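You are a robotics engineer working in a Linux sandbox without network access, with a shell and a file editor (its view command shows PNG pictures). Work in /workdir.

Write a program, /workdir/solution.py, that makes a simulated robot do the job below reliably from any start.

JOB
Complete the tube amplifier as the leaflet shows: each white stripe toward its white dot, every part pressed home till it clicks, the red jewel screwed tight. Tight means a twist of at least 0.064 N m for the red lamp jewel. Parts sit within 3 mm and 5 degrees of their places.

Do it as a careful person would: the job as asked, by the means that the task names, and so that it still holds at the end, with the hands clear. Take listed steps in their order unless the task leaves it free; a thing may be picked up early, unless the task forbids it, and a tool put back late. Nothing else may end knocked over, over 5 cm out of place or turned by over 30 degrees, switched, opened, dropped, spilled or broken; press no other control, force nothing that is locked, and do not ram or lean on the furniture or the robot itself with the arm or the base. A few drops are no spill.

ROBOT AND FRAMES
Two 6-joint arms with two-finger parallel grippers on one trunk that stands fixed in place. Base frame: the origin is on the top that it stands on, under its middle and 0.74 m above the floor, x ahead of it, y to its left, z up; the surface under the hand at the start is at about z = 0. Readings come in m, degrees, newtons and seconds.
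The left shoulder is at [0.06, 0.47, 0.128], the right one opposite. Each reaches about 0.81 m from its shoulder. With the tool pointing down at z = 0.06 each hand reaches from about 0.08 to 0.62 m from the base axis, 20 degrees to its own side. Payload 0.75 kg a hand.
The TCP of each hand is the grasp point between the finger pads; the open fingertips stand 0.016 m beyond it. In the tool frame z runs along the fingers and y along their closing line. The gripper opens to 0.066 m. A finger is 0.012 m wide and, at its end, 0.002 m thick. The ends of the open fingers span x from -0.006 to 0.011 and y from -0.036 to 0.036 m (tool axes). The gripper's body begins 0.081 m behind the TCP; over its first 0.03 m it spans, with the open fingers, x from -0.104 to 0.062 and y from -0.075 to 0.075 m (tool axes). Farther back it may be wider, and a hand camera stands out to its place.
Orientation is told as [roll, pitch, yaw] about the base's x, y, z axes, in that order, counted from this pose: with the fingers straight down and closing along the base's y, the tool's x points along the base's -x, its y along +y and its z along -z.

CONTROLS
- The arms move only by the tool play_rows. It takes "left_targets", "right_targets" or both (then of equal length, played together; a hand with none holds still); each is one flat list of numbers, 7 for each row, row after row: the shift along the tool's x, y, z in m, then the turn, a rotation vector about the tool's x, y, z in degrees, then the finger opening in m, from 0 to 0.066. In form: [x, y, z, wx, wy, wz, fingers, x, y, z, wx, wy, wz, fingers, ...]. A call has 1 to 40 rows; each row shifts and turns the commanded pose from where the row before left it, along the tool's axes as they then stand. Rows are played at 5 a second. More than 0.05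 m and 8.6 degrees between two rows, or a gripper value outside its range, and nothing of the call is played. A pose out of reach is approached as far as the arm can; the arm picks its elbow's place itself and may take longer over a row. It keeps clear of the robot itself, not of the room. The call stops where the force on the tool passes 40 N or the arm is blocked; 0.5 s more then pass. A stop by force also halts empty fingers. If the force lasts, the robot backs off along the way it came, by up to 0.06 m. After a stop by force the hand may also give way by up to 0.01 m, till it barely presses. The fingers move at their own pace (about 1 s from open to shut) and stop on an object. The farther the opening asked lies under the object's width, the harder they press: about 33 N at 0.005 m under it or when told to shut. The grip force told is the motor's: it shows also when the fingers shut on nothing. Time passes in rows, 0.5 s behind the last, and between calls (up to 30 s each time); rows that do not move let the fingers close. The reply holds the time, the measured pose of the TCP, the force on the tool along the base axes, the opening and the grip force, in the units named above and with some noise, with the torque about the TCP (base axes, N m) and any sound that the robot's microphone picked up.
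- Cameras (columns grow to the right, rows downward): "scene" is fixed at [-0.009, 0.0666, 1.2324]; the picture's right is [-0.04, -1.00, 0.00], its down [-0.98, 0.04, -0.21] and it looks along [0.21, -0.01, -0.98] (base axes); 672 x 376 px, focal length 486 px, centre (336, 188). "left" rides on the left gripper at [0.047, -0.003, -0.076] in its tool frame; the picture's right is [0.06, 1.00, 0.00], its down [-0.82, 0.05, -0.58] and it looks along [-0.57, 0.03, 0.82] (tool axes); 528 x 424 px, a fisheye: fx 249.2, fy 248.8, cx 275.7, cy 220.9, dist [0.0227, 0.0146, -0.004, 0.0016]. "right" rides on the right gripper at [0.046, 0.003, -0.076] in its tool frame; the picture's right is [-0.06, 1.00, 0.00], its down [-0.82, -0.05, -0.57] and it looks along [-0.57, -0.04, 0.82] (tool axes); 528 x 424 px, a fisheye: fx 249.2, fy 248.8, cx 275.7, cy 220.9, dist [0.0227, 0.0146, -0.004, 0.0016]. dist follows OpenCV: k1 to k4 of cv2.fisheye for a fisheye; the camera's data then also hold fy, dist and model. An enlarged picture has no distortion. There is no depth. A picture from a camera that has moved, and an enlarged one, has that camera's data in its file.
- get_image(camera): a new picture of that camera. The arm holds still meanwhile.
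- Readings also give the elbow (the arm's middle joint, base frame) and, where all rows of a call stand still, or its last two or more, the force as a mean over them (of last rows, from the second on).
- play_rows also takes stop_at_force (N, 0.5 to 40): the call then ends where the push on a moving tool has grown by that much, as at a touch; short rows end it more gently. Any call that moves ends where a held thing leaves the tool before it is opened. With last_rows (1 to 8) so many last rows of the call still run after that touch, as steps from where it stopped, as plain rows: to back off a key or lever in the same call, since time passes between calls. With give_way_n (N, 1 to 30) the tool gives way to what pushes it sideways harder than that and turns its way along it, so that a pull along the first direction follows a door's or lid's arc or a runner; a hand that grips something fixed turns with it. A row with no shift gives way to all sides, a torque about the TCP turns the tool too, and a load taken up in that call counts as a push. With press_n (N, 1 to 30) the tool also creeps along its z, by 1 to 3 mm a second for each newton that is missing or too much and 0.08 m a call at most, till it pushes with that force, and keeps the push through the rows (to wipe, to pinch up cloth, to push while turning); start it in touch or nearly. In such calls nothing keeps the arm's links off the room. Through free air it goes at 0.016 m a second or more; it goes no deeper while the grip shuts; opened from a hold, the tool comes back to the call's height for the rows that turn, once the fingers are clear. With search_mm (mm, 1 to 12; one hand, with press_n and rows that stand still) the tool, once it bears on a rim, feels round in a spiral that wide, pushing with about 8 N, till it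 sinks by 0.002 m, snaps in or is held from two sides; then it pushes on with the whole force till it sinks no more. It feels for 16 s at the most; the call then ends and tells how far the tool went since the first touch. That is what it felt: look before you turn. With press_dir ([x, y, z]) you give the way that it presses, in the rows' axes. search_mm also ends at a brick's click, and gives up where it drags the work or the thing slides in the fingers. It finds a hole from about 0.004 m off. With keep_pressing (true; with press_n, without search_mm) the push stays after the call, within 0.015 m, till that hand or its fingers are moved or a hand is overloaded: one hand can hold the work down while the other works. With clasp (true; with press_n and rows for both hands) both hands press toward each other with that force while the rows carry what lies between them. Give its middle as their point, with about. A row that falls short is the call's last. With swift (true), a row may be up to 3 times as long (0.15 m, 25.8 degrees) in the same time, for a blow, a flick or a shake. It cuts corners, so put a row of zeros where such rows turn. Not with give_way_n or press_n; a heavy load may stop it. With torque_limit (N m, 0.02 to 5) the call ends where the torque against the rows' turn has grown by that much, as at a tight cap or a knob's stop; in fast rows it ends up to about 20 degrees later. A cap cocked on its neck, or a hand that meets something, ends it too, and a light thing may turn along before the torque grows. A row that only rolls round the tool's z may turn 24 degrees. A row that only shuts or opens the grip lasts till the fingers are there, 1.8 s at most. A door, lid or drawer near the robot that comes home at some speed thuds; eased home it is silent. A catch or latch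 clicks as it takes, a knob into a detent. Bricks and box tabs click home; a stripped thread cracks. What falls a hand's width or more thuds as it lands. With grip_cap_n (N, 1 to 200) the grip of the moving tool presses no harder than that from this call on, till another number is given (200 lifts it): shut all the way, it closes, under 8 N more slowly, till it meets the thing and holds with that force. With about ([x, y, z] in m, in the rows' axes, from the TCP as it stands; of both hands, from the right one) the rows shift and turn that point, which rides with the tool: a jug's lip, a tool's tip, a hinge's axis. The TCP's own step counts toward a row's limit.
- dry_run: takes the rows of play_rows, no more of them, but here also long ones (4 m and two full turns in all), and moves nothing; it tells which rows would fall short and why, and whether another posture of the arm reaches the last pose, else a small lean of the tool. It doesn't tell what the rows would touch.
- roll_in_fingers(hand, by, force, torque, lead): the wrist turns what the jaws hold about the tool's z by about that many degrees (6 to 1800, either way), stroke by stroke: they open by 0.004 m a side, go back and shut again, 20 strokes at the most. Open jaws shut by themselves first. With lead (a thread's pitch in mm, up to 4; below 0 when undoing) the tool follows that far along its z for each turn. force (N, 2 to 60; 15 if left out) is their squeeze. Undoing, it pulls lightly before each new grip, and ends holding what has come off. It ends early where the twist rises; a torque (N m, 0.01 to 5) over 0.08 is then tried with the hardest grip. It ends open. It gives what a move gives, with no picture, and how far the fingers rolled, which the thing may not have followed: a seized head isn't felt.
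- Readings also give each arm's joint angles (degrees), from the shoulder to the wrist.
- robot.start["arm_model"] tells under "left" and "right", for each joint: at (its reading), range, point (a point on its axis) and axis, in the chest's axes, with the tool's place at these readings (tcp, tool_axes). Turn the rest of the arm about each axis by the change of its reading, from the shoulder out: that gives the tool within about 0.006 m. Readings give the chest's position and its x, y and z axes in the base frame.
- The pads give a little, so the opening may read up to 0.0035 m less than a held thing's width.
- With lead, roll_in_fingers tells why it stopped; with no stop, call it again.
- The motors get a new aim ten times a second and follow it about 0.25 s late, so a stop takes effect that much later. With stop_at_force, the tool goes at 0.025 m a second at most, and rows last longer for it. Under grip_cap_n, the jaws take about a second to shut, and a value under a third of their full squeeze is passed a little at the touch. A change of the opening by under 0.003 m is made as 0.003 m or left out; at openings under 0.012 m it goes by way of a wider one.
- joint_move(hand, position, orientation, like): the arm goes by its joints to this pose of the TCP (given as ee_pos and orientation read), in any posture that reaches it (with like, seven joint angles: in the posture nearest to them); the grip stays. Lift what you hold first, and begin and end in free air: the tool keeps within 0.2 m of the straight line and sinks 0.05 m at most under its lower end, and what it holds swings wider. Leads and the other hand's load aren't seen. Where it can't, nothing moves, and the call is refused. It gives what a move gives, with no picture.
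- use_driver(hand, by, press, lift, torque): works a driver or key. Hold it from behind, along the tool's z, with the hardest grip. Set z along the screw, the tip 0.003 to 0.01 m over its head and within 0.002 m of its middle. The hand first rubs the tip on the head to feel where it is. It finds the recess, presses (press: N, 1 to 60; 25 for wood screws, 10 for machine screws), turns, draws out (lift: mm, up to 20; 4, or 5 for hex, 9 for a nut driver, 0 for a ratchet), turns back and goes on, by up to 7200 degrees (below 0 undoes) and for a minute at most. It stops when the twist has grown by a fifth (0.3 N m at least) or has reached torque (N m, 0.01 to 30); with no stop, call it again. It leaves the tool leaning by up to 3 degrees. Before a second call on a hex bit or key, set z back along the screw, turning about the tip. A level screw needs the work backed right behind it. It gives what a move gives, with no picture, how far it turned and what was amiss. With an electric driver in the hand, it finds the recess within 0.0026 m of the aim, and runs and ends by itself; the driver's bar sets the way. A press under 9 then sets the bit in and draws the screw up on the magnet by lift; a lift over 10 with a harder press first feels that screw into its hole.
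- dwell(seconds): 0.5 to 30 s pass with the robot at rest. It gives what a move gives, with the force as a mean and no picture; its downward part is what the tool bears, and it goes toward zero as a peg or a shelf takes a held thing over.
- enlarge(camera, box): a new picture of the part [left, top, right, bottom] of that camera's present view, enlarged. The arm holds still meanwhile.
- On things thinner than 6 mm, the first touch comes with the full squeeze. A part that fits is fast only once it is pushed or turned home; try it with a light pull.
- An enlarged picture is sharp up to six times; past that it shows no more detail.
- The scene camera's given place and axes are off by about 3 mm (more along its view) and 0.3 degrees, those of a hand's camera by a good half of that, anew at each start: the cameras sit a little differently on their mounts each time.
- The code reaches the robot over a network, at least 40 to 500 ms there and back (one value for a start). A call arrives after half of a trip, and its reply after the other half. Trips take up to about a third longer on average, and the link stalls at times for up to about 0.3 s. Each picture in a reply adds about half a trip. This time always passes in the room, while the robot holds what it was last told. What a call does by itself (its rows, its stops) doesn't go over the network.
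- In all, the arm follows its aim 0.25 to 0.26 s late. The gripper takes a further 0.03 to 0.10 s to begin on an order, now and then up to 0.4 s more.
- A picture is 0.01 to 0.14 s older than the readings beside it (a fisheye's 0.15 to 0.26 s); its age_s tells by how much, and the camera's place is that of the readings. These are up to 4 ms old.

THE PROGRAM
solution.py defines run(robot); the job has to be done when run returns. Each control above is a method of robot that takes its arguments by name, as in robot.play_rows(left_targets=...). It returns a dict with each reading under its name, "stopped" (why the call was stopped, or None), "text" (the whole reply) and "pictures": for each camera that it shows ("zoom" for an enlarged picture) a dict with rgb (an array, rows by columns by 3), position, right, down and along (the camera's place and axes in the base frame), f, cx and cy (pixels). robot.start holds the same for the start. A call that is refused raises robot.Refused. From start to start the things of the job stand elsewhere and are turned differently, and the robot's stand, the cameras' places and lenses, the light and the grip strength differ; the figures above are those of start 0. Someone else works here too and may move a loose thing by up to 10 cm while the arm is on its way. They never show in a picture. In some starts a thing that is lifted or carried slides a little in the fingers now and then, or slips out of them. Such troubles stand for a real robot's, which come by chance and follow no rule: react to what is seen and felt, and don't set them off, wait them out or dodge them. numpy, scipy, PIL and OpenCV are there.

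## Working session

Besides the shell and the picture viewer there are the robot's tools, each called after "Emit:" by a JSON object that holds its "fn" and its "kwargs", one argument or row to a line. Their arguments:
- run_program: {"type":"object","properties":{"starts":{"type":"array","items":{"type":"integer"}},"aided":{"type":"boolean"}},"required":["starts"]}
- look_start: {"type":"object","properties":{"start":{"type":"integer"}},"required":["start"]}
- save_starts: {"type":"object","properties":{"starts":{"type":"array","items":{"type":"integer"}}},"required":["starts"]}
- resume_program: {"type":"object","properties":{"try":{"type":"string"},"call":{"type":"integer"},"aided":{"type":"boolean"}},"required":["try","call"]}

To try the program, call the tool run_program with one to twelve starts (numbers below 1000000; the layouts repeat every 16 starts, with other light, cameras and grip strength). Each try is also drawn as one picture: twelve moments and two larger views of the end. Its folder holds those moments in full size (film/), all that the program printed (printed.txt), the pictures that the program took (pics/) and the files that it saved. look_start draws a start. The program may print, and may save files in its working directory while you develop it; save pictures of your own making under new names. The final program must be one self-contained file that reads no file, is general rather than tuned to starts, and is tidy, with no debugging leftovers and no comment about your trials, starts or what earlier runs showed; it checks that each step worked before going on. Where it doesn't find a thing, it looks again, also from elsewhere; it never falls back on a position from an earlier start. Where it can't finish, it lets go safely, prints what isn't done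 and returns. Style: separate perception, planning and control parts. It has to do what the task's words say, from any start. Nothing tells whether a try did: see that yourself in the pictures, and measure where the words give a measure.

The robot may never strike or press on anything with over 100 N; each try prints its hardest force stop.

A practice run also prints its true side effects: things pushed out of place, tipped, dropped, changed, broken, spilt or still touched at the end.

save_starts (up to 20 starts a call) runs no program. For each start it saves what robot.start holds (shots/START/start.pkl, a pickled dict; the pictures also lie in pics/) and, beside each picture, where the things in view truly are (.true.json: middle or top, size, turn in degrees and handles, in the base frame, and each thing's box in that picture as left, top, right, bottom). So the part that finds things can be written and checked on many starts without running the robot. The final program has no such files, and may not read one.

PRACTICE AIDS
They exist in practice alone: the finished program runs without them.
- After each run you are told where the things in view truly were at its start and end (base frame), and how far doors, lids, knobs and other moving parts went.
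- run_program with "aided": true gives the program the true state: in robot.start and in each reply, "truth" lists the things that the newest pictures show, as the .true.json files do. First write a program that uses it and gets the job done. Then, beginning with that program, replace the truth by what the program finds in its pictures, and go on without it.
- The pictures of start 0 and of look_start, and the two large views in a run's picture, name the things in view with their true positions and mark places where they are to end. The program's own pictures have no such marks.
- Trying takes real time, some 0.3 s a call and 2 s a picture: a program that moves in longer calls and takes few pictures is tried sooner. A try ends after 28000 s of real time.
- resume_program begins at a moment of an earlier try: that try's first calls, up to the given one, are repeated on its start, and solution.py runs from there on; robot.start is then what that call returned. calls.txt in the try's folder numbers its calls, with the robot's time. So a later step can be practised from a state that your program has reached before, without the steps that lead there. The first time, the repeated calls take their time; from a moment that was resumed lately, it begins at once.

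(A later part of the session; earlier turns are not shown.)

```bash
cd /workdir; cat src/s5_parts.py src/s5b_search.py src/s5c_obstacles.py | head -c 29500
```

```text
# ======================================================================================
# Perception: the pose of one part
# ======================================================================================

def spread_along(line, spacing):
    """Evenly spaced points on a line of (height, radius) pairs, with its direction there."""
    points, directions = [], []
    for a, b in zip(line, line[1:]):
        count = max(1, round(length(b - a) / spacing))
        points.append(a + (b - a) * (np.arange(count)[:, None] + 0.5) / count)
        directions.append(np.tile(unit(b - a), (count, 1)))
    return np.concatenate(points), np.concatenate(directions)


@cache
def edge_samples(kind, spacing):
    outline = [np.concatenate(x) for x in zip(*(spread_along(o, spacing) for o in kind.outlines))]
    rims = [circle(UP * z, r, round(2 * np.pi * r / spacing / 1.3)) for z, r in kind.rims]
    points, normals = (np.concatenate(x) for x in zip(*rims))
    return *outline, points, np.cross(UP, normals)


@cache
def dome_samples(kind, spacing):
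    """Points on the folds of a part's dome, their directions, and the normals below and above them."""
    dome, found = kind.outlines[-1], []
    slopes = np.r_[unit(np.diff(dome, axis=0)), [[0, -1]]]
    for (z, r), below, above in zip(dome[1:], slopes, slopes[1:]):
        points, out = circle(UP * z, r, round(2 * np.pi * r / spacing))
        found.append([points, np.cross(UP, out), *(out * dz - UP * dr for dz, dr in (below, above))])
    return [np.concatenate(x) for x in zip(*found)]


def part_edges(kind, pose, eye, spacing=2 * MM):
    """Points on the part's edges that show from the eye, with the edges' directions."""
    outline, slope, rim_points, rim_directions = edge_samples(kind, spacing)
    eye = transform(inverse(pose), eye)
    (z, r), (dz, dr) = outline.T, slope.T
    cosine = (r + dr / dz * (eye[2] - z)) / (np.hypot(eye[0], eye[1]) + 1e-9)
    grazed = np.abs(cosine) < 0.97
    z, r, dz, dr, swing = z[grazed], r[grazed], dz[grazed], dr[grazed], np.arccos(cosine[grazed])
    points, directions = [rim_points], [rim_directions]
    if kind.domed:
        folds, along, below, above = dome_samples(kind, spacing)
        on_skyline = dot(below, eye - folds) * dot(above, eye - folds) < 0
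        in_front = dot(np.cross(rim_directions, UP), unit(eye - rim_points)) > -0.25
        points, directions = [rim_points[in_front], folds[on_skyline]], [rim_directions[in_front], along[on_skyline]]
    for side in (1, -1):
        out = level_directions(np.arctan2(eye[1], eye[0]) + side * swing)
        points.append(out * r[:, None] + UP * z[:, None])
        directions.append(unit(np.cross(out * dz[:, None] - UP * dr[:, None], points[-1] - eye)))
    points, directions = np.concatenate(points), np.concatenate(directions)
    shown = ~hidden(kind.opaque, points, eye, -0.05 * MM)
    shown &= np.abs(dot(directions, unit(points - eye))) < 0.9
    return transform(pose, points[shown]), directions[shown] @ axes(pose).T


def edge_profiles(kind, pose, views, offsets, drift=np.zeros(3)):
    """For the part's edge points in all views: their place, their normal, the picture's edge strength at
    offsets along that normal, the size of a pixel there, and the view's slack, which `drift` takes up."""
    found = []
    for view in views:
        points, directions = part_edges(kind, shifted(pose, view.slack * drift), view.eye)
        pixels = view.project(points)
        shown = view.shows(pixels) & ~hidden(view.blinds, points, view.eye, 0.5 * MM)
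        points, directions, pixels = points[shown], directions[shown], pixels[shown]
        normals = unit(np.cross(directions, points - view.eye))
        across = (view.project(points + 1e-4 * normals) - pixels) * 1e4
        along = view.project(points + 1e-4 * directions) - pixels
        if len(points):
            strength = view.edge_strength(pixels[:, None] + across[:, None] * offsets[:, None], along[:, None])
            found.append((points, normals, strength, 1 / length(across), np.full((len(points), 1), view.slack)))
    return [np.concatenate(x) for x in zip(*found)] if found else None


def doubt(rotation, turns, shifts):
    """A covariance from spreads in degrees and millimetres about and along the rotation's axes."""
    root = np.kron(np.eye(2), rotation) * np.r_[rad(turns), np.multiply(shifts, MM)]
    return root @ root.T


ANY_POSE = doubt(np.eye(3), [17] * 3, [10] * 3)


def fit_part(kind, pose, views, reach=4 * MM, doubts=ANY_POSE):
    """Move a part's pose till its edges lie on those of the pictures. The roll is kept.

    `doubts` is the covariance of the given pose: turn about the part's middle, then shift.
    """
    hold, moved = block_diag(np.linalg.inv(doubts), np.eye(3)), np.zeros(9)
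    for width in np.geomspace(reach / 2, 0.25 * MM, 5):
        offsets = np.linspace(-2.5, 2.5, 41) * max(width, 0.5 * MM)
        profiles = edge_profiles(kind, pose, views, offsets, moved[6:])
        if profiles is None:
            break
        points, normals, strength, pixel, slack = profiles
        middle, axis = transform(pose, kind.middle), pointing(pose)
        slopes = np.c_[np.cross(points - middle, normals), normals, normals * slack]
        slopes[:, :3] -= np.outer(slopes[:, :3] @ axis, axis)
        strength, step = np.maximum(strength, 0) ** 2, np.zeros(9)
        spread = np.hypot(width, pixel)
        for _ in range(6):
            near = np.exp(-0.5 * ((offsets - (slopes @ step)[:, None]) / spread[:, None]) ** 2)
            votes = strength * near
            total = votes.sum(1)
            weight = total / (total + 0.02 * near.sum(1) + 1e-9) / (4 * spread) ** 2
            gaps = votes @ offsets / (total + 1e-9)
            step = np.linalg.solve(slopes.T @ (slopes * weight[:, None]) + hold,
                                   slopes.T @ (weight * gaps) - hold @ moved)
        step[:3] -= axis * (step[:3] @ axis)
        pose, moved = nudged(pose, step[:6], middle), moved + step
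    return pose


def as_seen_in(view, kind, pose):
    """The pose fitted to one view alone, so that the error of its camera's place drops out."""
    spread = max(view.slack, 0.7 * MM)
    return fit_part(kind, pose, [view.taken_as_exact()], 2 * spread, doubt(np.eye(3), [0.7] * 3, [spread / MM] * 3))


def edge_score(kind, pose, views):
    """The share of the part's edges that the pictures bear out."""
    offsets = np.linspace(-0.6, 0.6, 9) * MM
    profiles = [edge_profiles(kind, as_seen_in(view, kind, pose) if view.slack else pose, [view], offsets)
                for view in views]
    matches = np.concatenate([[0.0] * 25] + [found[2].max(1) for found in profiles if found])
    return matches.mean()


# For each tint, the ranges of red over green, of blue over green and of its brightness against the ground.
TINTS = {"blue": [(0.1, 1.05), (1.2, 9), (0.1, 9)], "red": [(2.7, 99), (0.1, 9), (0.1, 9)],
         "black": [(0.85, 1.7), (0.45, 1.15), (0.01, 0.55)], "brown": [(1.5, 2.6), (0.1, 0.9), (0.3, 0.8)],
         "cream": [(0.9, 1.25), (0.75, 1.1), (1.0, 9)], "dusky": [(0.9, 1.27), (0.77, 1.1), (0.3, 0.88)],
         "grey": [(0.9, 1.25), (0.75, 1.1), (0.6, 1.8)]}


def surface_colour(kind, pose, stretch, view):
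    """The median colour of a stretch of the part's surface, or None if it hardly shows."""
    eye = transform(inverse(pose), view.eye)
    z, r = spread_along(stretch, 2 * MM)[0].T
    out = level_directions(np.arctan2(eye[1], eye[0]) + np.linspace(-0.6, 0.6, 7))
    points = (out[:, None] * (r[:, None] + 0.1 * MM) + UP * (z[:, None] + 0.1 * MM)).reshape(-1, 3)
    points = transform(pose, points[~hidden(kind.opaque, points, eye, -0.1 * MM)])
    pixels = view.project(points[~hidden(view.blinds, points, view.eye)])
    pixels = pixels[view.shows(pixels)]
    return np.median(sample(view.rgb, pixels), 0) + 1 if len(pixels) > 3 else None


def tint_score(kind, pose, views, rough=False):
    """How well the colours at this pose suit the kind, from 0.3 to 1. For a rough pose, only the
    kind's first tint counts."""
    around, misfit = circle(transform(pose, kind.middle), kind.height / 2 + 0.015, 32)[0], 0.0
    grounds = [np.median(sample(view.rgb, view.project(around)).mean(1)) + 1 for view in views]
    for tint, stretch in list(kind.tints.items())[:1 if rough else None]:
        colours = [surface_colour(kind, pose, stretch, view) for view in views]
        shades = [[c[0] / c[1], c[2] / c[1], c.mean() / ground] for c, ground in zip(colours, grounds) if c is not None]
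        shade = np.median(shades, 0) if shades else None
        misfit += np.sum(np.log(shade / np.clip(shade, *np.transpose(TINTS[tint]))) ** 2) if shades else 0.025
    return 0.3 + 0.7 * np.exp(-misfit / 0.2 ** 2)


def end_for_end(kind, pose):
    return pose @ frame(rot_x(np.pi), UP * kind.height)


def slid_into_place(kind, pose, views, reach):
    """The pose slid along the part's axis to where the edges across it match best."""
    offsets = np.arange(-reach, reach + 1e-6, 0.4 * MM)
    profiles = edge_profiles(kind, pose, views, offsets)
    if profiles is None:
        return pose
    normals, strength = profiles[1:3]
    columns = np.round((np.outer(normals @ pointing(pose), offsets) + reach) / (0.4 * MM)).astype(int)
    votes = np.take_along_axis(np.maximum(strength, 0), np.minimum(columns, len(offsets) - 1), 1).sum(0)
    return shifted(pose, pointing(pose) * offsets[np.argmax(np.convolve(votes, np.ones(3), "same"))])


def shape_score(kind, pose, views):
    """How well the pictures bear out a part's shape at this pose. A knob's pointer tells its top."""
    score = edge_score(kind, pose, views)
    if kind is KNOB:
        evidence, seen = stripe_evidence(kind, pose, views)
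        score *= 1 + 0.4 * (min(evidence.max(), 0.6) - 0.3) * min(seen.max(), 1)
    return score


def fit_score(kind, pose, views):
    """How well shape and colours suit a part that rests on the table at this pose."""
    return shape_score(kind, pose, views) * tint_score(kind, pose, views)


def surprise(kind, pose, expected, doubts):
    """The squared distance of a pose from the expected one, counted in spreads. Ends are not told apart."""
    axis = pointing(pose) * np.sign(pointing(pose) @ pointing(expected))
    step = np.r_[np.cross(pointing(expected), axis), transform(pose, kind.middle) - transform(expected, kind.middle)]
    return step @ np.linalg.solve(doubts, step)


def best_fit(kind, poses, views, reach, doubts=ANY_POSE, score=fit_score):
    """The best of the fits from several guesses, as (score, pose). The first guess is the likeliest."""
    fits = [fit_part(kind, pose, views, reach, doubts) for pose in poses]
    slid = [slid_into_place(kind, pose, views, 2 * reach) for pose in fits]
    fits += [fit_part(kind, b, views, 2 * MM, doubts) for a, b in zip(fits, slid) if pose_gap(a, b)[0] > 1 * MM]
    return max(((score(kind, pose, views), pose) for pose in fits),
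               key=lambda fit: fit[0] - 0.1 * np.log1p(surprise(kind, fit[1], poses[0], doubts) / 8))


ROLLS = rad(np.arange(0, 360, 1.5))


def line_contrast(kind, pose, line, view):
    """For every roll: how much a narrow line on the part outshines its sides, and how well it shows."""
    (z, r), (dz, dr) = (x.T for x in spread_along(line, length(line[1] - line[0]) / 7))
    out = level_directions(ROLLS[:, None, None] + np.array([-2.4, -0.8, 0, 0.8, 2.4]) * MM / r[:, None])
    points = transform(pose, (out * r[:, None, None] + UP * z[:, None, None]).reshape(-1, 3)).reshape(out.shape)
    pixels, middles = view.project(points), points[:, :, 2]
    tone = np.log(sample(view.rgb, pixels).mean(-1) + 20)
    contrast = tone[..., 1:4].mean(-1) - 0.7 * tone[..., ::4].max(-1) - 0.3 * tone[..., ::4].min(-1)
    normals = (out[:, :, 2] * dz[:, None] - UP * dr[:, None]) @ axes(pose).T
    weights = np.clip(dot(normals, unit(view.eye - middles)) - 0.15, 0, 0.5) * view.shows(pixels[:, :, 2])
    weights *= ~hidden(view.blinds, middles.reshape(-1, 3), view.eye).reshape(weights.shape)
    return (contrast * weights).sum(1) / (weights.sum(1) + 0.05), 2 * weights.mean(1)


def stripe_evidence(kind, pose, views):
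    """For every roll: how much speaks for the white stripe being there, and how well it showed."""
    total, seen = np.zeros(len(ROLLS)), np.zeros(len(ROLLS))
    for view in views:
        contrast, weight = line_contrast(kind, pose, kind.stripe, view)
        if kind is SMALL_TUBE:
            # A glint on the glass runs on beyond the stripe's end.
            glint = line_contrast(kind, pose, kind.stripe + [19 * MM, 0], view)[0]
            contrast -= np.maximum(glint, 0)
        total, seen = total + contrast * weight, seen + weight
    return total / (seen + 0.15), seen


def find_stripe(kind, pose, view):
    """The stripe's roll from the pose's x axis, how clearly it showed, and how well each roll showed."""
    evidence, seen = stripe_evidence(kind, as_seen_in(view, kind, pose), [view])
    best = np.argmax(evidence)
    near = np.arange(best - 6, best + 7)
    peak = np.maximum(evidence[near % len(ROLLS)] - 0.4 * evidence[best], 1e-9)
    return peak @ near / peak.sum() * ROLLS[1], evidence[best], seen


# ======================================================================================
# Perception: finding the loose parts
# ======================================================================================

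CELL, LAYER, SHEET_HEIGHT = 2 * MM, 4 * MM, 0.02
TABLE_AREA = np.array([[-0.345, -0.68], [0.3, 0.68]])
LEVELS = [(0.0, TABLE_AREA), (BOARD_TOP, BOARD_AREA + [[-0.02], [0.02]]), (DECK, DECK_AREA)]
FOUND_SCORE, SURE_SCORE = 0.33, 0.52


@dataclass(eq=False)
class Part:
    kind: Kind
    pose: np.ndarray
    score: float = 1.0
    misses: int = 0
    roll_known: bool = False
    unseen: np.ndarray = field(default_factory=lambda: np.ones(len(ROLLS)))

    @property
    def middle(self):
        return transform(self.pose, self.kind.middle)

    def solids(self):
        return [solid.moved(self.pose) for solid in self.kind.solids]

    def roll_to(self, pose):
        """Roll the part's frame about its axis till its x points as near as can be like the pose's."""
        x, y, _ = axes(pose)[:, 0] @ axes(self.pose)
        self.pose = self.pose @ frame(rot_z(np.arctan2(y, x)))
        self.unseen = np.roll(self.unseen, -round(np.arctan2(y, x) / ROLLS[1]))

    def note_stripe(self, views, clarity):
        """Roll the frame to the stripe if a view shows it this clearly; else note which sides were seen."""
        if self.kind.stripe is None:
            return
        sightings = [find_stripe(self.kind, self.pose, view) for view in views]
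        roll, clearest, _ = max(sightings, key=lambda s: s[1] * (s[1] > clarity) * s[2][round(s[0] / ROLLS[1]) % len(ROLLS)])
        seen = np.max([seen for _, _, seen in sightings], 0)
        self.unseen = self.unseen * (1 - 0.8 * np.clip(2 * seen - 0.6, 0, 1))
        if clearest > clarity:
            self.roll_to(self.pose @ frame(rot_z(roll)))
        self.roll_known = clearest > clarity or (self.roll_known and seen[0] < 0.6)

    def can_rest(self):
        """Whether the part could be at rest so: not sunk into the table, and not on a round head."""
        lowest = min(solid.low[2] for solid in self.solids())
        on_head = pointing(self.pose)[2] < -0.8 and self.kind not in (CAPACITOR, SHIELD, KNOB)
        return lowest > ground_height(self.middle) - BOARD_TOP - 2 * MM and not on_head

    def runs_into(self, solids):
        """Whether much of the part's axis lies in the solids."""
        axis = transform(self.pose, np.linspace(0.1, 0.9, 9)[:, None] * UP * self.kind.height)
        return bool(solids) and np.mean(np.min([solid.distance(axis) for solid in solids], 0) < 2 * MM) > 0.4


def cell_places(low, shape, height):
    return grid(np.arange(shape[0]), np.arange(shape[1]), [0]).reshape(*shape, 3) * CELL + [*low, height]


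def edges_laid_flat(view):
    """A view's edges on a level sheet: the eye, the sheet's first corner and the sheet."""
    corners = view.on_level(grid((0, view.size[0]), (0, view.size[1])), SHEET_HEIGHT)[:, :2]
    corners = np.clip(corners, view.eye[:2] - 1.3 * view.eye[2], view.eye[:2] + 1.3 * view.eye[2])
    places = cell_places(corners.min(0), (np.ptp(corners, axis=0) / CELL).astype(int) + 2, SHEET_HEIGHT)
    pixels = view.project(places)
    pixel_size = length(view.on_level(view.size / 2, SHEET_HEIGHT) - view.eye) / view.focal[0]
    soft = cv2.GaussianBlur(view.edges.astype(np.float32) - 128, (0, 0), 1.1 * MM / pixel_size)
    edge = sample(soft, pixels) @ [1, 1j] / 127
    along = np.sqrt(edge)
    (xu, xv), (yu, yv) = (np.moveaxis(np.gradient(pixels, axis=k), -1, 0) for k in (0, 1))
    flat = (yv * along.real - yu * along.imag) + 1j * (xu * along.imag - xv * along.real)
    flat = flat ** 2 * np.abs(edge) / (np.abs(flat) ** 2 + 1e-12)
    raised = places.reshape(-1, 3) + UP * within(DECK_AREA, places).reshape(-1, 1) * DECK
    shown = ~hidden(view.blinds, raised, view.eye).reshape(places.shape[:2]) & view.shows(pixels)
    weight = shown * unit(view.eye - places)[..., 2] ** 4
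    return view.eye, corners.min(0), np.dstack([flat.real * weight, flat.imag * weight, weight]).astype(np.float32)


class EdgeMap:
    """The edges of several views on level layers over a ground; where the views agree, they add up."""

    BORDER = 32

    def __init__(self, sheets, ground, area):
        self.sheets, self.ground, self.low = sheets, ground, area[0]
        self.shape = tuple(np.ceil((area[1] - area[0]) / CELL).astype(int))
        self.layer = lru_cache(12)(self._layer)

    def _layer(self, index):
        height, low = self.ground + index * LAYER, self.low - self.BORDER * CELL
        total = np.zeros((*np.add(self.shape, 2 * self.BORDER), 3), np.float32)
        for eye, corner, sheet in self.sheets:
            scale = (eye[2] - height) / (eye[2] - SHEET_HEIGHT)
            first = (eye[:2] + (corner - eye[:2]) * scale - low) / CELL
            a = np.clip(first, 0, total.shape[:2]).astype(int)
            b = np.clip(first + np.multiply(sheet.shape[:2], scale), 0, total.shape[:2]).astype(int)
            if np.all(b > a):
                move = np.array([[scale, 0, first[1] - a[1]], [0, scale, first[0] - a[0]]])
                total[a[0]:b[0], a[1]:b[1]] += cv2.warpAffine(sheet, move, tuple((b - a)[::-1].tolist()))
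        return [total[..., k] / (total[..., 2] + 0.3) for k in (0, 1)]

    def match(self, kind, pose):
        """How well the part's edges fit at every cell, for a pose given over the origin."""
        points, directions = part_edges(kind, pose, np.array([0.01, 0.0, 1.0]), 4 * MM)
        twice = 2 * np.arctan2(directions[:, 1], directions[:, 0])
        cells = np.round(points / [CELL, CELL, LAYER]).astype(int) + [self.BORDER, self.BORDER, 0]
        total = np.zeros(self.shape, np.float32)
        for k in np.argsort(cells[:, 2]):
            i, j, index = cells[k]
            for image, share in zip(self.layer(index), (np.cos(twice[k]), np.sin(twice[k]))):
                cv2.scaleAdd(image[i:i + self.shape[0], j:j + self.shape[1]], share / len(points), total, total)
        return total

    def guesses(self, kind, poses):
        """The poses at which the part fits better than anywhere nearby, as (fit, pose)."""
        best, which = np.full(self.shape, -1, np.float32), np.zeros(self.shape, int)
        for index, pose in enumerate(poses):
            fit = self.match(kind, pose)
            which[fit > best] = index
            best = np.maximum(best, fit)
        peaks = np.argwhere((best == cv2.dilate(best, np.ones((7, 7)))) & (best > 0.05))
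        return [(best[i, j], shifted(poses[which[i, j]], [*(self.low + np.array([i, j]) * CELL), self.ground]))
                for i, j in peaks]


def resting_poses(kind):
    """The ways a part can rest over the origin: lying, and standing on either end."""
    headings = np.linspace(0, 2 * np.pi, 16 if kind.short else 40, endpoint=False)
    lying = axes_from(level_directions(headings), UP)
    return [frame(lying, UP * kind.radius - lying @ kind.middle), [np.eye(4), end_for_end(kind, np.eye(4))]]


def come_to_rest(part, views):
    """The part's pose at the very height of the flat ground, if it seems to stand or lie on that."""
    kind, axis = part.kind, pointing(part.pose)
    grounds = ground_height(np.concatenate([solid.corners for solid in part.solids()]))
    standing = abs(axis[2]) > 0.98 and kind.stands
    if np.ptp(grounds) > 0 or not (standing or abs(axis[2]) < 0.12):
        return part.pose
    rotation = axes_from(axis * ([0, 0, 1] if standing else [1, 1, 0]), axes(part.pose)[:, 0])
    height = grounds[0] + (kind.height / 2 if standing else kind.radius - 0.3 * MM)
    if abs(height - part.middle[2]) > 4 * MM:
        return part.pose
    resting = frame(rotation, [*part.middle[:2], height] - rotation @ kind.middle)
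    return fit_part(kind, resting, views, 3 * MM, np.diag([0.003, 0.003, 0.1, 0.004, 0.004, 0.00005]) ** 2)


def views_of(point, views, count=4):
    """The views that show a point best."""
    usable = [v for v in views if v.shows(v.project(point), 25) and not hidden(v.blinds, point[None], v.eye)[0]]
    return sorted(usable, key=lambda view: length(view.eye - point) / view.focal[0])[:count]


def rough_guesses(views, kinds, area):
    """For each kind, lists of likely poses (lying, standing) within the area, the best first."""
    sheets = [edges_laid_flat(view) for view in views]
    guesses = {kind: [[], []] for kind in kinds}
    for ground, extent in LEVELS:
        window = np.stack([np.maximum(extent[0], area[0]), np.minimum(extent[1], area[1])])
        if np.all(window[1] - window[0] > CELL):
            edges = EdgeMap(sheets, ground, window)
            for posture in (0, 1):
                for kind in kinds:
                    if kind.short or not (posture and ground == DECK):
                        guesses[kind][posture] += edges.guesses(kind, resting_poses(kind)[posture])
            edges.layer.cache_clear()
    return {kind: [[pose for _, pose in sorted(group, key=lambda guess: -guess[0])] for group in groups]
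            for kind, groups in guesses.items()}


def best_parts(parts, wanted, least_score):
    """The best-scored parts that do not run into each other, up to wanted[kind] of each kind."""
    chosen = []
    for part in sorted(parts, key=lambda part: -part.score):
        if (part.score > least_score and sum(other.kind is part.kind for other in chosen) < wanted[part.kind]
                and not any(part.runs_into(other.solids()) or other.runs_into(part.solids()) for other in chosen)):
            chosen.append(part)
    return chosen


def find_parts(views, wanted, known, area=TABLE_AREA):
    """Up to wanted[kind] parts of each kind that lie in the area and outside the known solids."""
    guesses, fitted = rough_guesses(views, wanted, area), []
    for kind in sorted(wanted, key=lambda kind: -kind.height):
        taken = known + [solid for part in best_parts(fitted, wanted, SURE_SCORE) for solid in part.solids()]
        for group, patience in zip(guesses[kind], (12, 16) if kind.short else (36 if kind is SMALL_TUBE else 16, 8)):
            for pose in group[:200]:
                guess, ends = Part(kind, pose), [pose, end_for_end(kind, pose)]
                seen_in = [] if guess.runs_into(taken) else views_of(guess.middle, views)
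                if seen_in and max(tint_score(kind, end, seen_in, rough=True) for end in ends) > 0.33:
                    score, pose = best_fit(kind, ends, seen_in, 5 * MM)
                    part = Part(kind, pose, score)
                    if part.can_rest() and not part.runs_into(known):
                        fitted.append(part)
                    patience -= 1
                if not patience:
                    break
    return best_parts(fitted, wanted, FOUND_SCORE)


# ======================================================================================
# Perception: whatever else stands on the table
# ======================================================================================

def stereo_points(first, second):
    """Surface points from two wide views that were taken side by side."""
    baseline = second.eye - first.eye
    across = unit(baseline)
    ahead = first.rays(first.size * [0.5, 0.3])
    down = unit(np.cross(ahead, across))
    camera, focal = np.stack([across, down, np.cross(across, down)], 1), 220.0
    flat = np.stack(np.meshgrid(np.arange(-300, 230), np.arange(-110, 130), [focal]), -1)[:, :, 0] / focal
    rays = flat @ camera.T
    pixels = [view.project(view.eye + rays) for view in (first, second)]
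    images = [sample(view.rgb, at) for view, at in zip((first, second), pixels)]
    matcher = cv2.StereoSGBM_create(minDisparity=0, numDisparities=80, blockSize=5, P1=400, P2=2400,
                                    uniquenessRatio=15, speckleWindowSize=150, speckleRange=1, disp12MaxDiff=1)
    disparity = matcher.compute(*images) / 16
    texture = cv2.blur(np.abs(cv2.Sobel(cv2.blur(images[0][..., 1], (3, 3)), cv2.CV_32F, 1, 0)), (7, 7))
    usable = (disparity > 1) & (texture > 7) & first.shows(pixels[0]) & second.shows(pixels[1])
    spans = rays[usable] * (focal * length(baseline) / disparity[usable])[:, None]
    return first.eye + spans[length(spans) < 0.5]


VOXEL, ROOM_CORNER, ROOM_SHAPE = 0.01, np.array([-0.36, -0.75, 0.0]), (80, 150, 24)


def filled_voxels(first, second):
    """Which voxels of the room hold a surface, as one pair of views tells."""
    cells = np.floor((stereo_points(first, second) - ROOM_CORNER) / VOXEL).astype(int)
    counts = np.zeros(ROOM_SHAPE, np.int32)
    np.add.at(counts, tuple(cells[np.all((cells >= 0) & (cells < ROOM_SHAPE), 1)].T), 1)
    return counts >= 4


def body_round(points):
    """A convex body for a thing that stands on the table. A flat one is a leaning panel like the
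    leaflet, which reaches higher than the cameras saw."""
    flat = points
    for tolerance in (0.03, 0.015, 0.015):
        middle = flat.mean(0)
        normal = np.linalg.svd(flat - middle, full_matrices=False)[2][2]
        flat = points[np.abs((points - middle) @ normal) < tolerance]
    if len(flat) < 0.85 * len(points) or abs(normal[2]) > 0.7:
        return Solid.around(np.r_[points, points * [1, 1, 0]])
    across = unit(np.cross(normal, UP))
    lean, sides = np.cross(across, normal), (flat - middle) @ across
    corners = np.array([middle + across * side + lean * (height - middle[2]) / lean[2] + normal * thickness
                        for side in (sides.min() - VOXEL / 2, sides.max() + VOXEL / 2)
                        for height in (0.0, 0.33) for thickness in (-0.003, 0.003)])
    return Solid(np.r_[corners, corners * [1, 1, 0]])


def find_obstacles(votes, known):
    """Bodies round the large things that the voxels' votes show, apart from the known solids."""
    centres = (grid(*map(np.arange, ROOM_SHAPE)) + 0.5) * VOXEL + ROOM_CORNER
    backed = (votes > 0) & (ndimage.maximum_filter(votes, 3) > 1)
    other = backed.ravel() & (centres[:, 2] > 0.05) & ~within(BOARD_AREA + [[-0.02, 0], [0.02, 0]], centres)
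    other[other] = np.min([solid.distance(centres[other]) for solid in known], 0) > 0.015
    labels, count = ndimage.label(other.reshape(ROOM_SHAPE), np.ones((3, 3, 3)))
    clusters = [centres[labels.ravel() == label] for label in range(1, count + 1)]
    return [body_round(points) for points in clusters if np.sum(points[:, 2] > 0.06) > 40]
```

```bash
cd /workdir; sed -n 25,58p runs/018_start6/log.txt | cut -c1-600; echo; sed -n 112,146p runs/018_start7/log.txt | cut -c1-330; grep -n "since the first touch" runs/018_start*/log.txt | cut -c1-520
```

```text
    #21 t34.1 l dwel p[-196.9 -16.2 166.6] F[0.1, -0.1, 2.0] T[0.01, 0.02, 0.05] gap 65.9/0 
  measure_held@22 red jewel r=ok score [0.46 0.27] moved [-0.4 -0.1 0.8] turn [-0.2 0.1 -0.0] grip [3.1 0.3 6.2] axis [-0.2 -0.0] known 0 stripes [] cpu 1.1
    #23 t36.4 r play2 p[-72.1 -153.9 90.2] F[0.5, 1.1, 1.1] T[-0.07, -0.05, -0.06] gap 19.2/33 
    #24 t37.8 r play4 p[-70.4 -154.3 79.6] F[-0.7, 1.0, 1.0] T[-0.06, 0.04, -0.03] gap 19.2/33 
TRIAL [ 0.706  -0.1548  5.6854]
    #25 t38.7 r play2 p[-70.9 -154.1 77.5] F[0.6, -1.6, 10.5] T[-0.23, 0.15, -0.07] gap 19.2/33 
RESTED [0.1828 0.0136 3.5979]
    #26 t39.7 r play1 p[-70.8 -153.6 75.2] F[0.2, 0.7, 2.5] T[-0.05, 0.04, -0.04] gap 30.2/0 
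    #27 t40.5 r play1 p[-72.1 -157.9 76.2] F[2.8, 4.4, -1.1] T[0.04, -0.01, -0.03] gap 30.2/0 
    #28 t41.2 r play1 p[-71.8 -157.3 76.2] F[-2.5, -4.0, 0.6] T[-0.08, 0.08, 0.01] gap 30.2/0 
    #29 t42.3 r dwel p[-71.6 -156.9 76.3] F[-1.7, -4.0, -0.3] T[0.0, 0.07, 0.02] gap 30.2/0 
  measure_at_rest@31 red jewel r=0.598 score [0.5  0.49] moved [-0.0 -0.1 0.3] turn [-0.1 0.1 -0.0] at [-71.9 -157.1 60.9] axis [0.2 -0.1] roll -0.3 known 0 stripes [] cpu 0.1
    #32 t56.0 r roll p[-71.5 -157.4 76.5] F[-1.2, -0.4, -0.3] T[0.07, 0.02, 0.02] gap 31.2/0 fingers rolled: 21.0 | strokes: 2 | stopped: the twist at the wrist rose to the torque asked for
yaw [ 56.7  13.5 101.4   3.7  65.1  25.6]
    #33 t57.0 r dwel p[-71.5 -157.4 76.5] F[-0.3, -1.1, -0.4] T[0.08, 0.01, 0.02] gap 31.2/0 
  measure_at_rest@35 red jewel r=0.540 score [0.52 0.22] moved [0.0 0.2 -0.2] turn [0.2 0.5 -0.0] at [-71.9 -156.9 60.7] axis [0.6 -0.3] roll -0.3 known 0 stripes [] cpu 0.1
    #36 t140.9 r roll p[-75.9 -153.4 78.3] F[0.2, -1.1, -0.1] T[0.13, -0.03, 0.03] gap 65.9/0 fingers rolled: 297.0 | strokes: 5 | stopped: the twist at the wrist rose to the torque asked for
yaw [ 57.4  13.8 100.6   3.9  66.2 100.9]
    #37 t141.9 r dwel p[-75.9 -153.4 78.3] F[0.3, -1.3, -0.3] T[0.09, -0.01, 0.03] gap 65.9/0 
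  measure_at_rest@39 red jewel r=0.613 score [0.5  0.55] moved [-0.0 0.5 -0.5] turn [-1.0 -1.4 0.0] at [-71.6 -156.6 60.2] axis [-0.8 0.7] roll -0.3 known 0 stripes [] cpu 0.2
    #40 t203.8 r roll p[-71.3 -157.1 73.3] F[-0.1, 1.3, 0.4] T[-0.09, -0.02, 0.01] gap 65.5/0 fingers rolled: 264.0 | strokes: 5 | stopped: the twist at the wrist rose to the torque asked for
yaw [ 56.4  14.1 101.2   4.3  65.3   3.7]
    #41 t204.8 r dwel p[-71.3 -157.2 73.3] F[0.5, 0.1, 0.6] T[-0.04, 0.0, -0.03] gap 65.5/0 
  measure_at_rest@43 red jewel r=0.515 score [0.52 0.  ] moved [-0.2 -1.0 -0.7] turn [1.1 1.0 -0.0] at [-72.0 -157.4 59.4] axis [0.2 -0.4] roll -0.3 known 0 stripes [] cpu 0.1
    #44 t267.3 r roll p[-69.2 -155.5 73.6] F[-0.7, -1.6, -0.3] T[0.12, -0.02, 0.04] gap 65.9/0 fingers rolled: 152.0 | strokes: 4
yaw [ 55.8  14.4 100.8   5.4  65.2 175.4]
    #45 t268.3 r dwel p[-69.1 -155.5 73.6] F[-0.2, -1.7, -0.8] T[0.08, -0.01, 0.02] gap 65.9/0 
  measure_at_rest@47 red jewel r=0.505 score [0.51 0.  ] moved [0.9 0.8 -0.5] turn [-0.6 0.9 0.0] at [-71.3 -156.7 59.0] axis [1.1 0.3] roll -0.3 known 0 stripes [] cpu 0.1
    #48 t270.2 r play5 p[-66.7 -156.6 120.5] F[-0.5, 0.8, -2.4] T[0.03, -0.03, 0.01] gap 34.0/0 
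    #49 t271.3 r dwel p[-66.6 -156.5 120.9] F[0.2, 0.4, -2.7] T[0.04, -0.03, -0.03] gap 34.0/0 
  measure_at_rest@51 red jewel r=0.669 score [0.62 0.52] moved [-0.4 -0.2 -0.9] turn [0.4 -0.9 -0.0] at [-71.5 -156.8 58.0] axis [0.1 -0.2] roll -0.3 known 0 stripes [] cpu 0.2

    #100 t181.8 r dwel p[-71.4 -157.1 79.4] F[0.2, 2.1, -0.5] T[-0.02, -0.02, 0.02] gap 29.5/0 
  measure_at_rest@102 red jewel r=0.599 score [0.55 0.42] moved [0.3 -0.3 -0.7] turn [0.0 0.5 -0.0] at [-71.5 -157.5 56.8] axis [-0.4 0.1] roll -0.0 known 0 stripes [] cpu 0.2
    #103 t186.0 r play15 p[-71.2 -157.9 79.8] F[-0.4, -1.8, -0.8] T[0.09, -0.01, -0.07] gap 29.5/0 
    #104 t187.8 r play2 p[-71.1 -157.6 79.6] F[-1.1, -1.8, -0.1] T[0.06, -0.04, -0.01] gap 20.4/10 
    #105 t190.2 r play12 p[-71.3 -157.4 79.7] F[0.6, 2.2, 1.8] T[-0.02, 0.01, -0.18] gap 19.6/10 stopped in row 7 (right hand): the torque grew by the amount asked; the commanded pose is now the measured one
STROKE 12 [-0.  -0.   0.   0.1 -0.  31.3] stopped in row 7 (right hand): the torque grew by the amount asked; the commanded pose is now the measured one
    #106 t191.2 r play1 p[-71.2 -157.2 79.7] F[0.2, 2.5, 0.2] T[-0.08, -0.03, -0.05] gap 30.5/0 
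    #107 t192.1 r join p[-71.5 -157.8 79.7] F[-0.6, -0.9, -0.1] T[-0.01, -0.01, -0.05] gap 30.5/0 
    #108 t193.9 r play6 p[-70.7 -156.5 79.7] F[-1.3, -3.1, -0.2] T[-0.06, 0.06, -0.06] gap 30.5/0 
    #109 t195.7 r play2 p[-71.4 -156.6 80.0] F[-0.8, -3.2, 1.8] T[-0.02, 0.08, 0.0] gap 19.8/10 
    #110 t196.9 r play12 p[-71.5 -156.4 80.0] F[0.2, 2.3, 2.0] T[-0.11, 0.01, -0.09] gap 20.2/10 stopped in row 3 (right hand): the torque grew by the amount asked; the commanded pose is now the measured one
STROKE 13 [ 0.   0.  -0.  -0.  -0.   4.1] stopped in row 3 (right hand): the torque grew by the amount asked; the commanded pose is now the measured one
    #111 t197.9 r play1 p[-71.4 -156.2 80.0] F[0.1, 2.7, 0.3] T[-0.05, 0.0, -0.02] gap 29.9/0 
    #112 t198.8 r join p[-71.9 -157.0 80.0] F[-1.0, -0.8, -0.7] T[-0.02, -0.01, -0.03] gap 29.9/0 
    #113 t199.9 r dwel p[-71.4 -156.2 80.1] F[1.3, 1.5, -1.1] T[-0.05, 0.04, 0.02] gap 29.9/0 
  measure_at_rest@115 red jewel r=0.621 score [0.55 0.48] moved [-0.1 -0.1 -0.1] turn [-0.1 -0.4 0.0] at [-71.5 -157.6 56.6] axis [-0.8 0.2] roll -0.0 known 0 stripes [] cpu 0.2
    #116 t201.3 r play1 p[-72.0 -157.5 79.8] F[0.2, 0.2, 1.6] T[0.05, -0.01, -0.06] gap 29.9/0 
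    #117 t203.1 r play2 p[-70.8 -158.0 78.6] F[2.4, 3.6, 7.4] T[-0.08, -0.05, -0.02] gap 19.4/10 
    #118 t204.2 r play12 p[-70.7 -158.2 78.6] F[1.1, 2.5, 1.5] T[-0.06, 0.02, -0.08] gap 19.7/10 stopped in row 3 (right hand): the torque grew by the amount asked; the commanded pose is now the measured one
STROKE 14 [ 0.  -0.   0.  -0.1  0.   2.1] stopped in row 3 (right hand): the torque grew by the amount asked; the commanded pose is now the measured one
    #119 t205.2 r play1 p[-70.7 -158.0 78.6] F[-0.5, -0.3, -0.4] T[-0.04, -0.02, -0.04] gap 29.6/0 
    #120 t206.1 r join p[-70.7 -158.6 78.6] F[-1.1, -0.5, -0.7] T[0.0, 0.03, -0.01] gap 29.6/0 
    #121 t206.9 r play1 p[-71.6 -156.7 78.6] F[0.4, 0.0, -0.8] T[-0.01, -0.06, -0.05] gap 29.6/0 
    #122 t208.6 r play2 p[-72.1 -155.8 78.6] F[-0.5, -0.4, 0.6] T[0.09, 0.01, -0.01] gap 19.6/10 
    #123 t209.6 r play12 p[-72.0 -155.6 78.7] F[0.5, 1.2, 0.7] T[-0.08, -0.02, -0.09] gap 19.9/10 stopped in row 3 (right hand): the torque grew by the amount asked; the commanded pose is now the measured one
STROKE 15 [ 0.  -0.   0.  -0.1 -0.1  1.7] stopped in row 3 (right hand): the torque grew by the amount asked; the commanded pose is now the measured one
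    #124 t211.1 r play1 p[-72.0 -155.3 78.7] F[-0.6, 1.2, -0.4] T[0.01, 0.02, -0.05] gap 29.8/0 
    #125 t211.9 r join p[-72.2 -155.8 78.6] F[-0.4, -1.2, -1.1] T[0.02, -0.06, 0.01] gap 29.8/0 
    #126 t213.0 r dwel p[-72.2 -155.7 78.9] F[-1.6, -2.3, -0.6] T[0.03, -0.03, 0.02] gap 29.8/0 
  measure_at_rest@128 red jewel r=0.609 score [0.54 0.47] moved [-0.2 0.2 0.1] turn [0.1 -0.3 0.0] at [-71.7 -157.4 56.7] axis [-1.1 0.1] roll -0.0 known 0 stripes [] cpu 0.2
    #129 t214.4 r play1 p[-72.1 -155.7 79.0] F[-1.0, -0.6, -1.3] T[0.03, -0.04, 0.0] gap 29.8/0 
    #130 t216.0 r play5 p[-72.5 -157.6 127.2] F[0.3, 1.2, -2.2] T[0.01, 0.02, 0.02] gap 29.8/0 
    #131 t217.2 r dwel p[-72.4 -157.5 127.7] F[1.4, -0.9, -2.4] T[0.04, 0.02, 0.07] gap 29.8/0 
  measure_at_rest@133 red jewel r=0.686 score [0.65 0.53] moved [-0.2 0.0 -0.0] turn [-0.5 -0.3 -0.0] at [-71.8 -157.4 56.7] axis [-1.3 0.6] roll -0.0 known 0 stripes [] cpu 0.1
runs/018_start11/log.txt:85:    #77 t108.5 l play2 p[-68.7 148.9 105.1] F[-1.6, 1.3, 2.7] T[-0.03, -0.03, 0.0] gap 19.1/33 the left tool went since the first touch: [0.0031, 0.0028, -0.0059] | stopped in row 2 (left hand): it sank and bears again, or is held from two sides; the commanded pose is now the measured one
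runs/018_start11/log.txt:167:    #145 t207.3 l play2 p[-71.1 147.4 109.5] F[-1.5, 0.4, 2.0] T[-0.06, -0.09, 0.02] gap 25.9/33 the left tool went since the first touch: [-0.0004, 0.0, -0.0059] | stopped in row 2 (left hand): it sank and bears again, or is held from two sides; the commanded pose is now the measured one
runs/018_start11/log.txt:183:    #156 t220.2 l play2 p[-71.4 146.0 115.6] F[-0.4, 0.8, -2.3] T[0.01, -0.03, -0.02] gap 25.9/33 the left tool went since the first touch: [-0.0002, 0.0002, 0.0] | heard: snap | stopped in row 2 (left hand): it sank and bears again, or is held from two sides; the commanded pose is now the measured one
runs/018_start12/log.txt:39:    #33 t52.9 r play2 p[-64.8 -13.9 76.6] F[0.6, 0.6, 3.7] T[-0.02, 0.02, 0.0] gap 25.0/33 the right tool went since the first touch: [-0.0003, -0.0026, -0.0139] | stopped in row 2 (right hand): it sank and bears again, or is held from two sides; the commanded pose is now the measured one
runs/018_start2/log.txt:49:    #43 t67.3 l play2 p[-0.4 80.2 134.0] F[-0.4, -0.9, 1.2] T[-0.27, -0.22, 0.04] gap 27.4/33 the left tool went since the first touch: [-0.0006, 0.0034, -0.0134] | heard: snap | stopped in row 2 (left hand): it sank and bears again, or is held from two sides; the commanded pose is now the measured one
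runs/018_start2/log.txt:69:    #60 t93.6 l play2 p[0.9 79.4 135.4] F[2.3, -3.1, 5.1] T[0.19, 0.07, 0.03] gap 27.7/33 the left tool went since the first touch: [0.0038, 0.0018, -0.012] | stopped in row 2 (left hand): it sank and bears again, or is held from two sides; the commanded pose is now the measured one
runs/018_start2/log.txt:81:    #70 t114.6 l play2 p[-1.3 78.2 135.5] F[1.9, -2.2, 4.6] T[0.15, 0.11, 0.03] gap 27.4/33 the left tool went since the first touch: [-0.0015, 0.0019, -0.0119] | stopped in row 2 (left hand): it sank and bears again, or is held from two sides; the commanded pose is now the measured one
runs/018_start4/log.txt:80:    #73 t113.8 l play2 p[75.4 -10.7 116.4] F[7.6, -2.1, 9.7] T[0.13, -0.07, -0.08] gap 30.6/33 the left tool went since the first touch: [0.0022, 0.0006, -0.0055]
runs/018_start4/log.txt:92:    #83 t141.0 l play2 p[77.6 -10.7 116.1] F[4.2, -1.0, 10.9] T[0.17, 0.2, -0.11] gap 30.3/33 the left tool went since the first touch: [0.0022, -0.0007, -0.0049]
runs/018_start4/log.txt:104:    #93 t154.0 l play2 p[72.5 -11.1 118.0] F[0.0, 0.9, -0.9] T[-0.09, -0.05, -0.02] gap 30.3/34 the left tool went since the first touch: [0.0012, -0.0009, -0.0061] | stopped in row 2 (left hand): it sank and bears again, or is held from two sides; the commanded pose is now the measured one
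```

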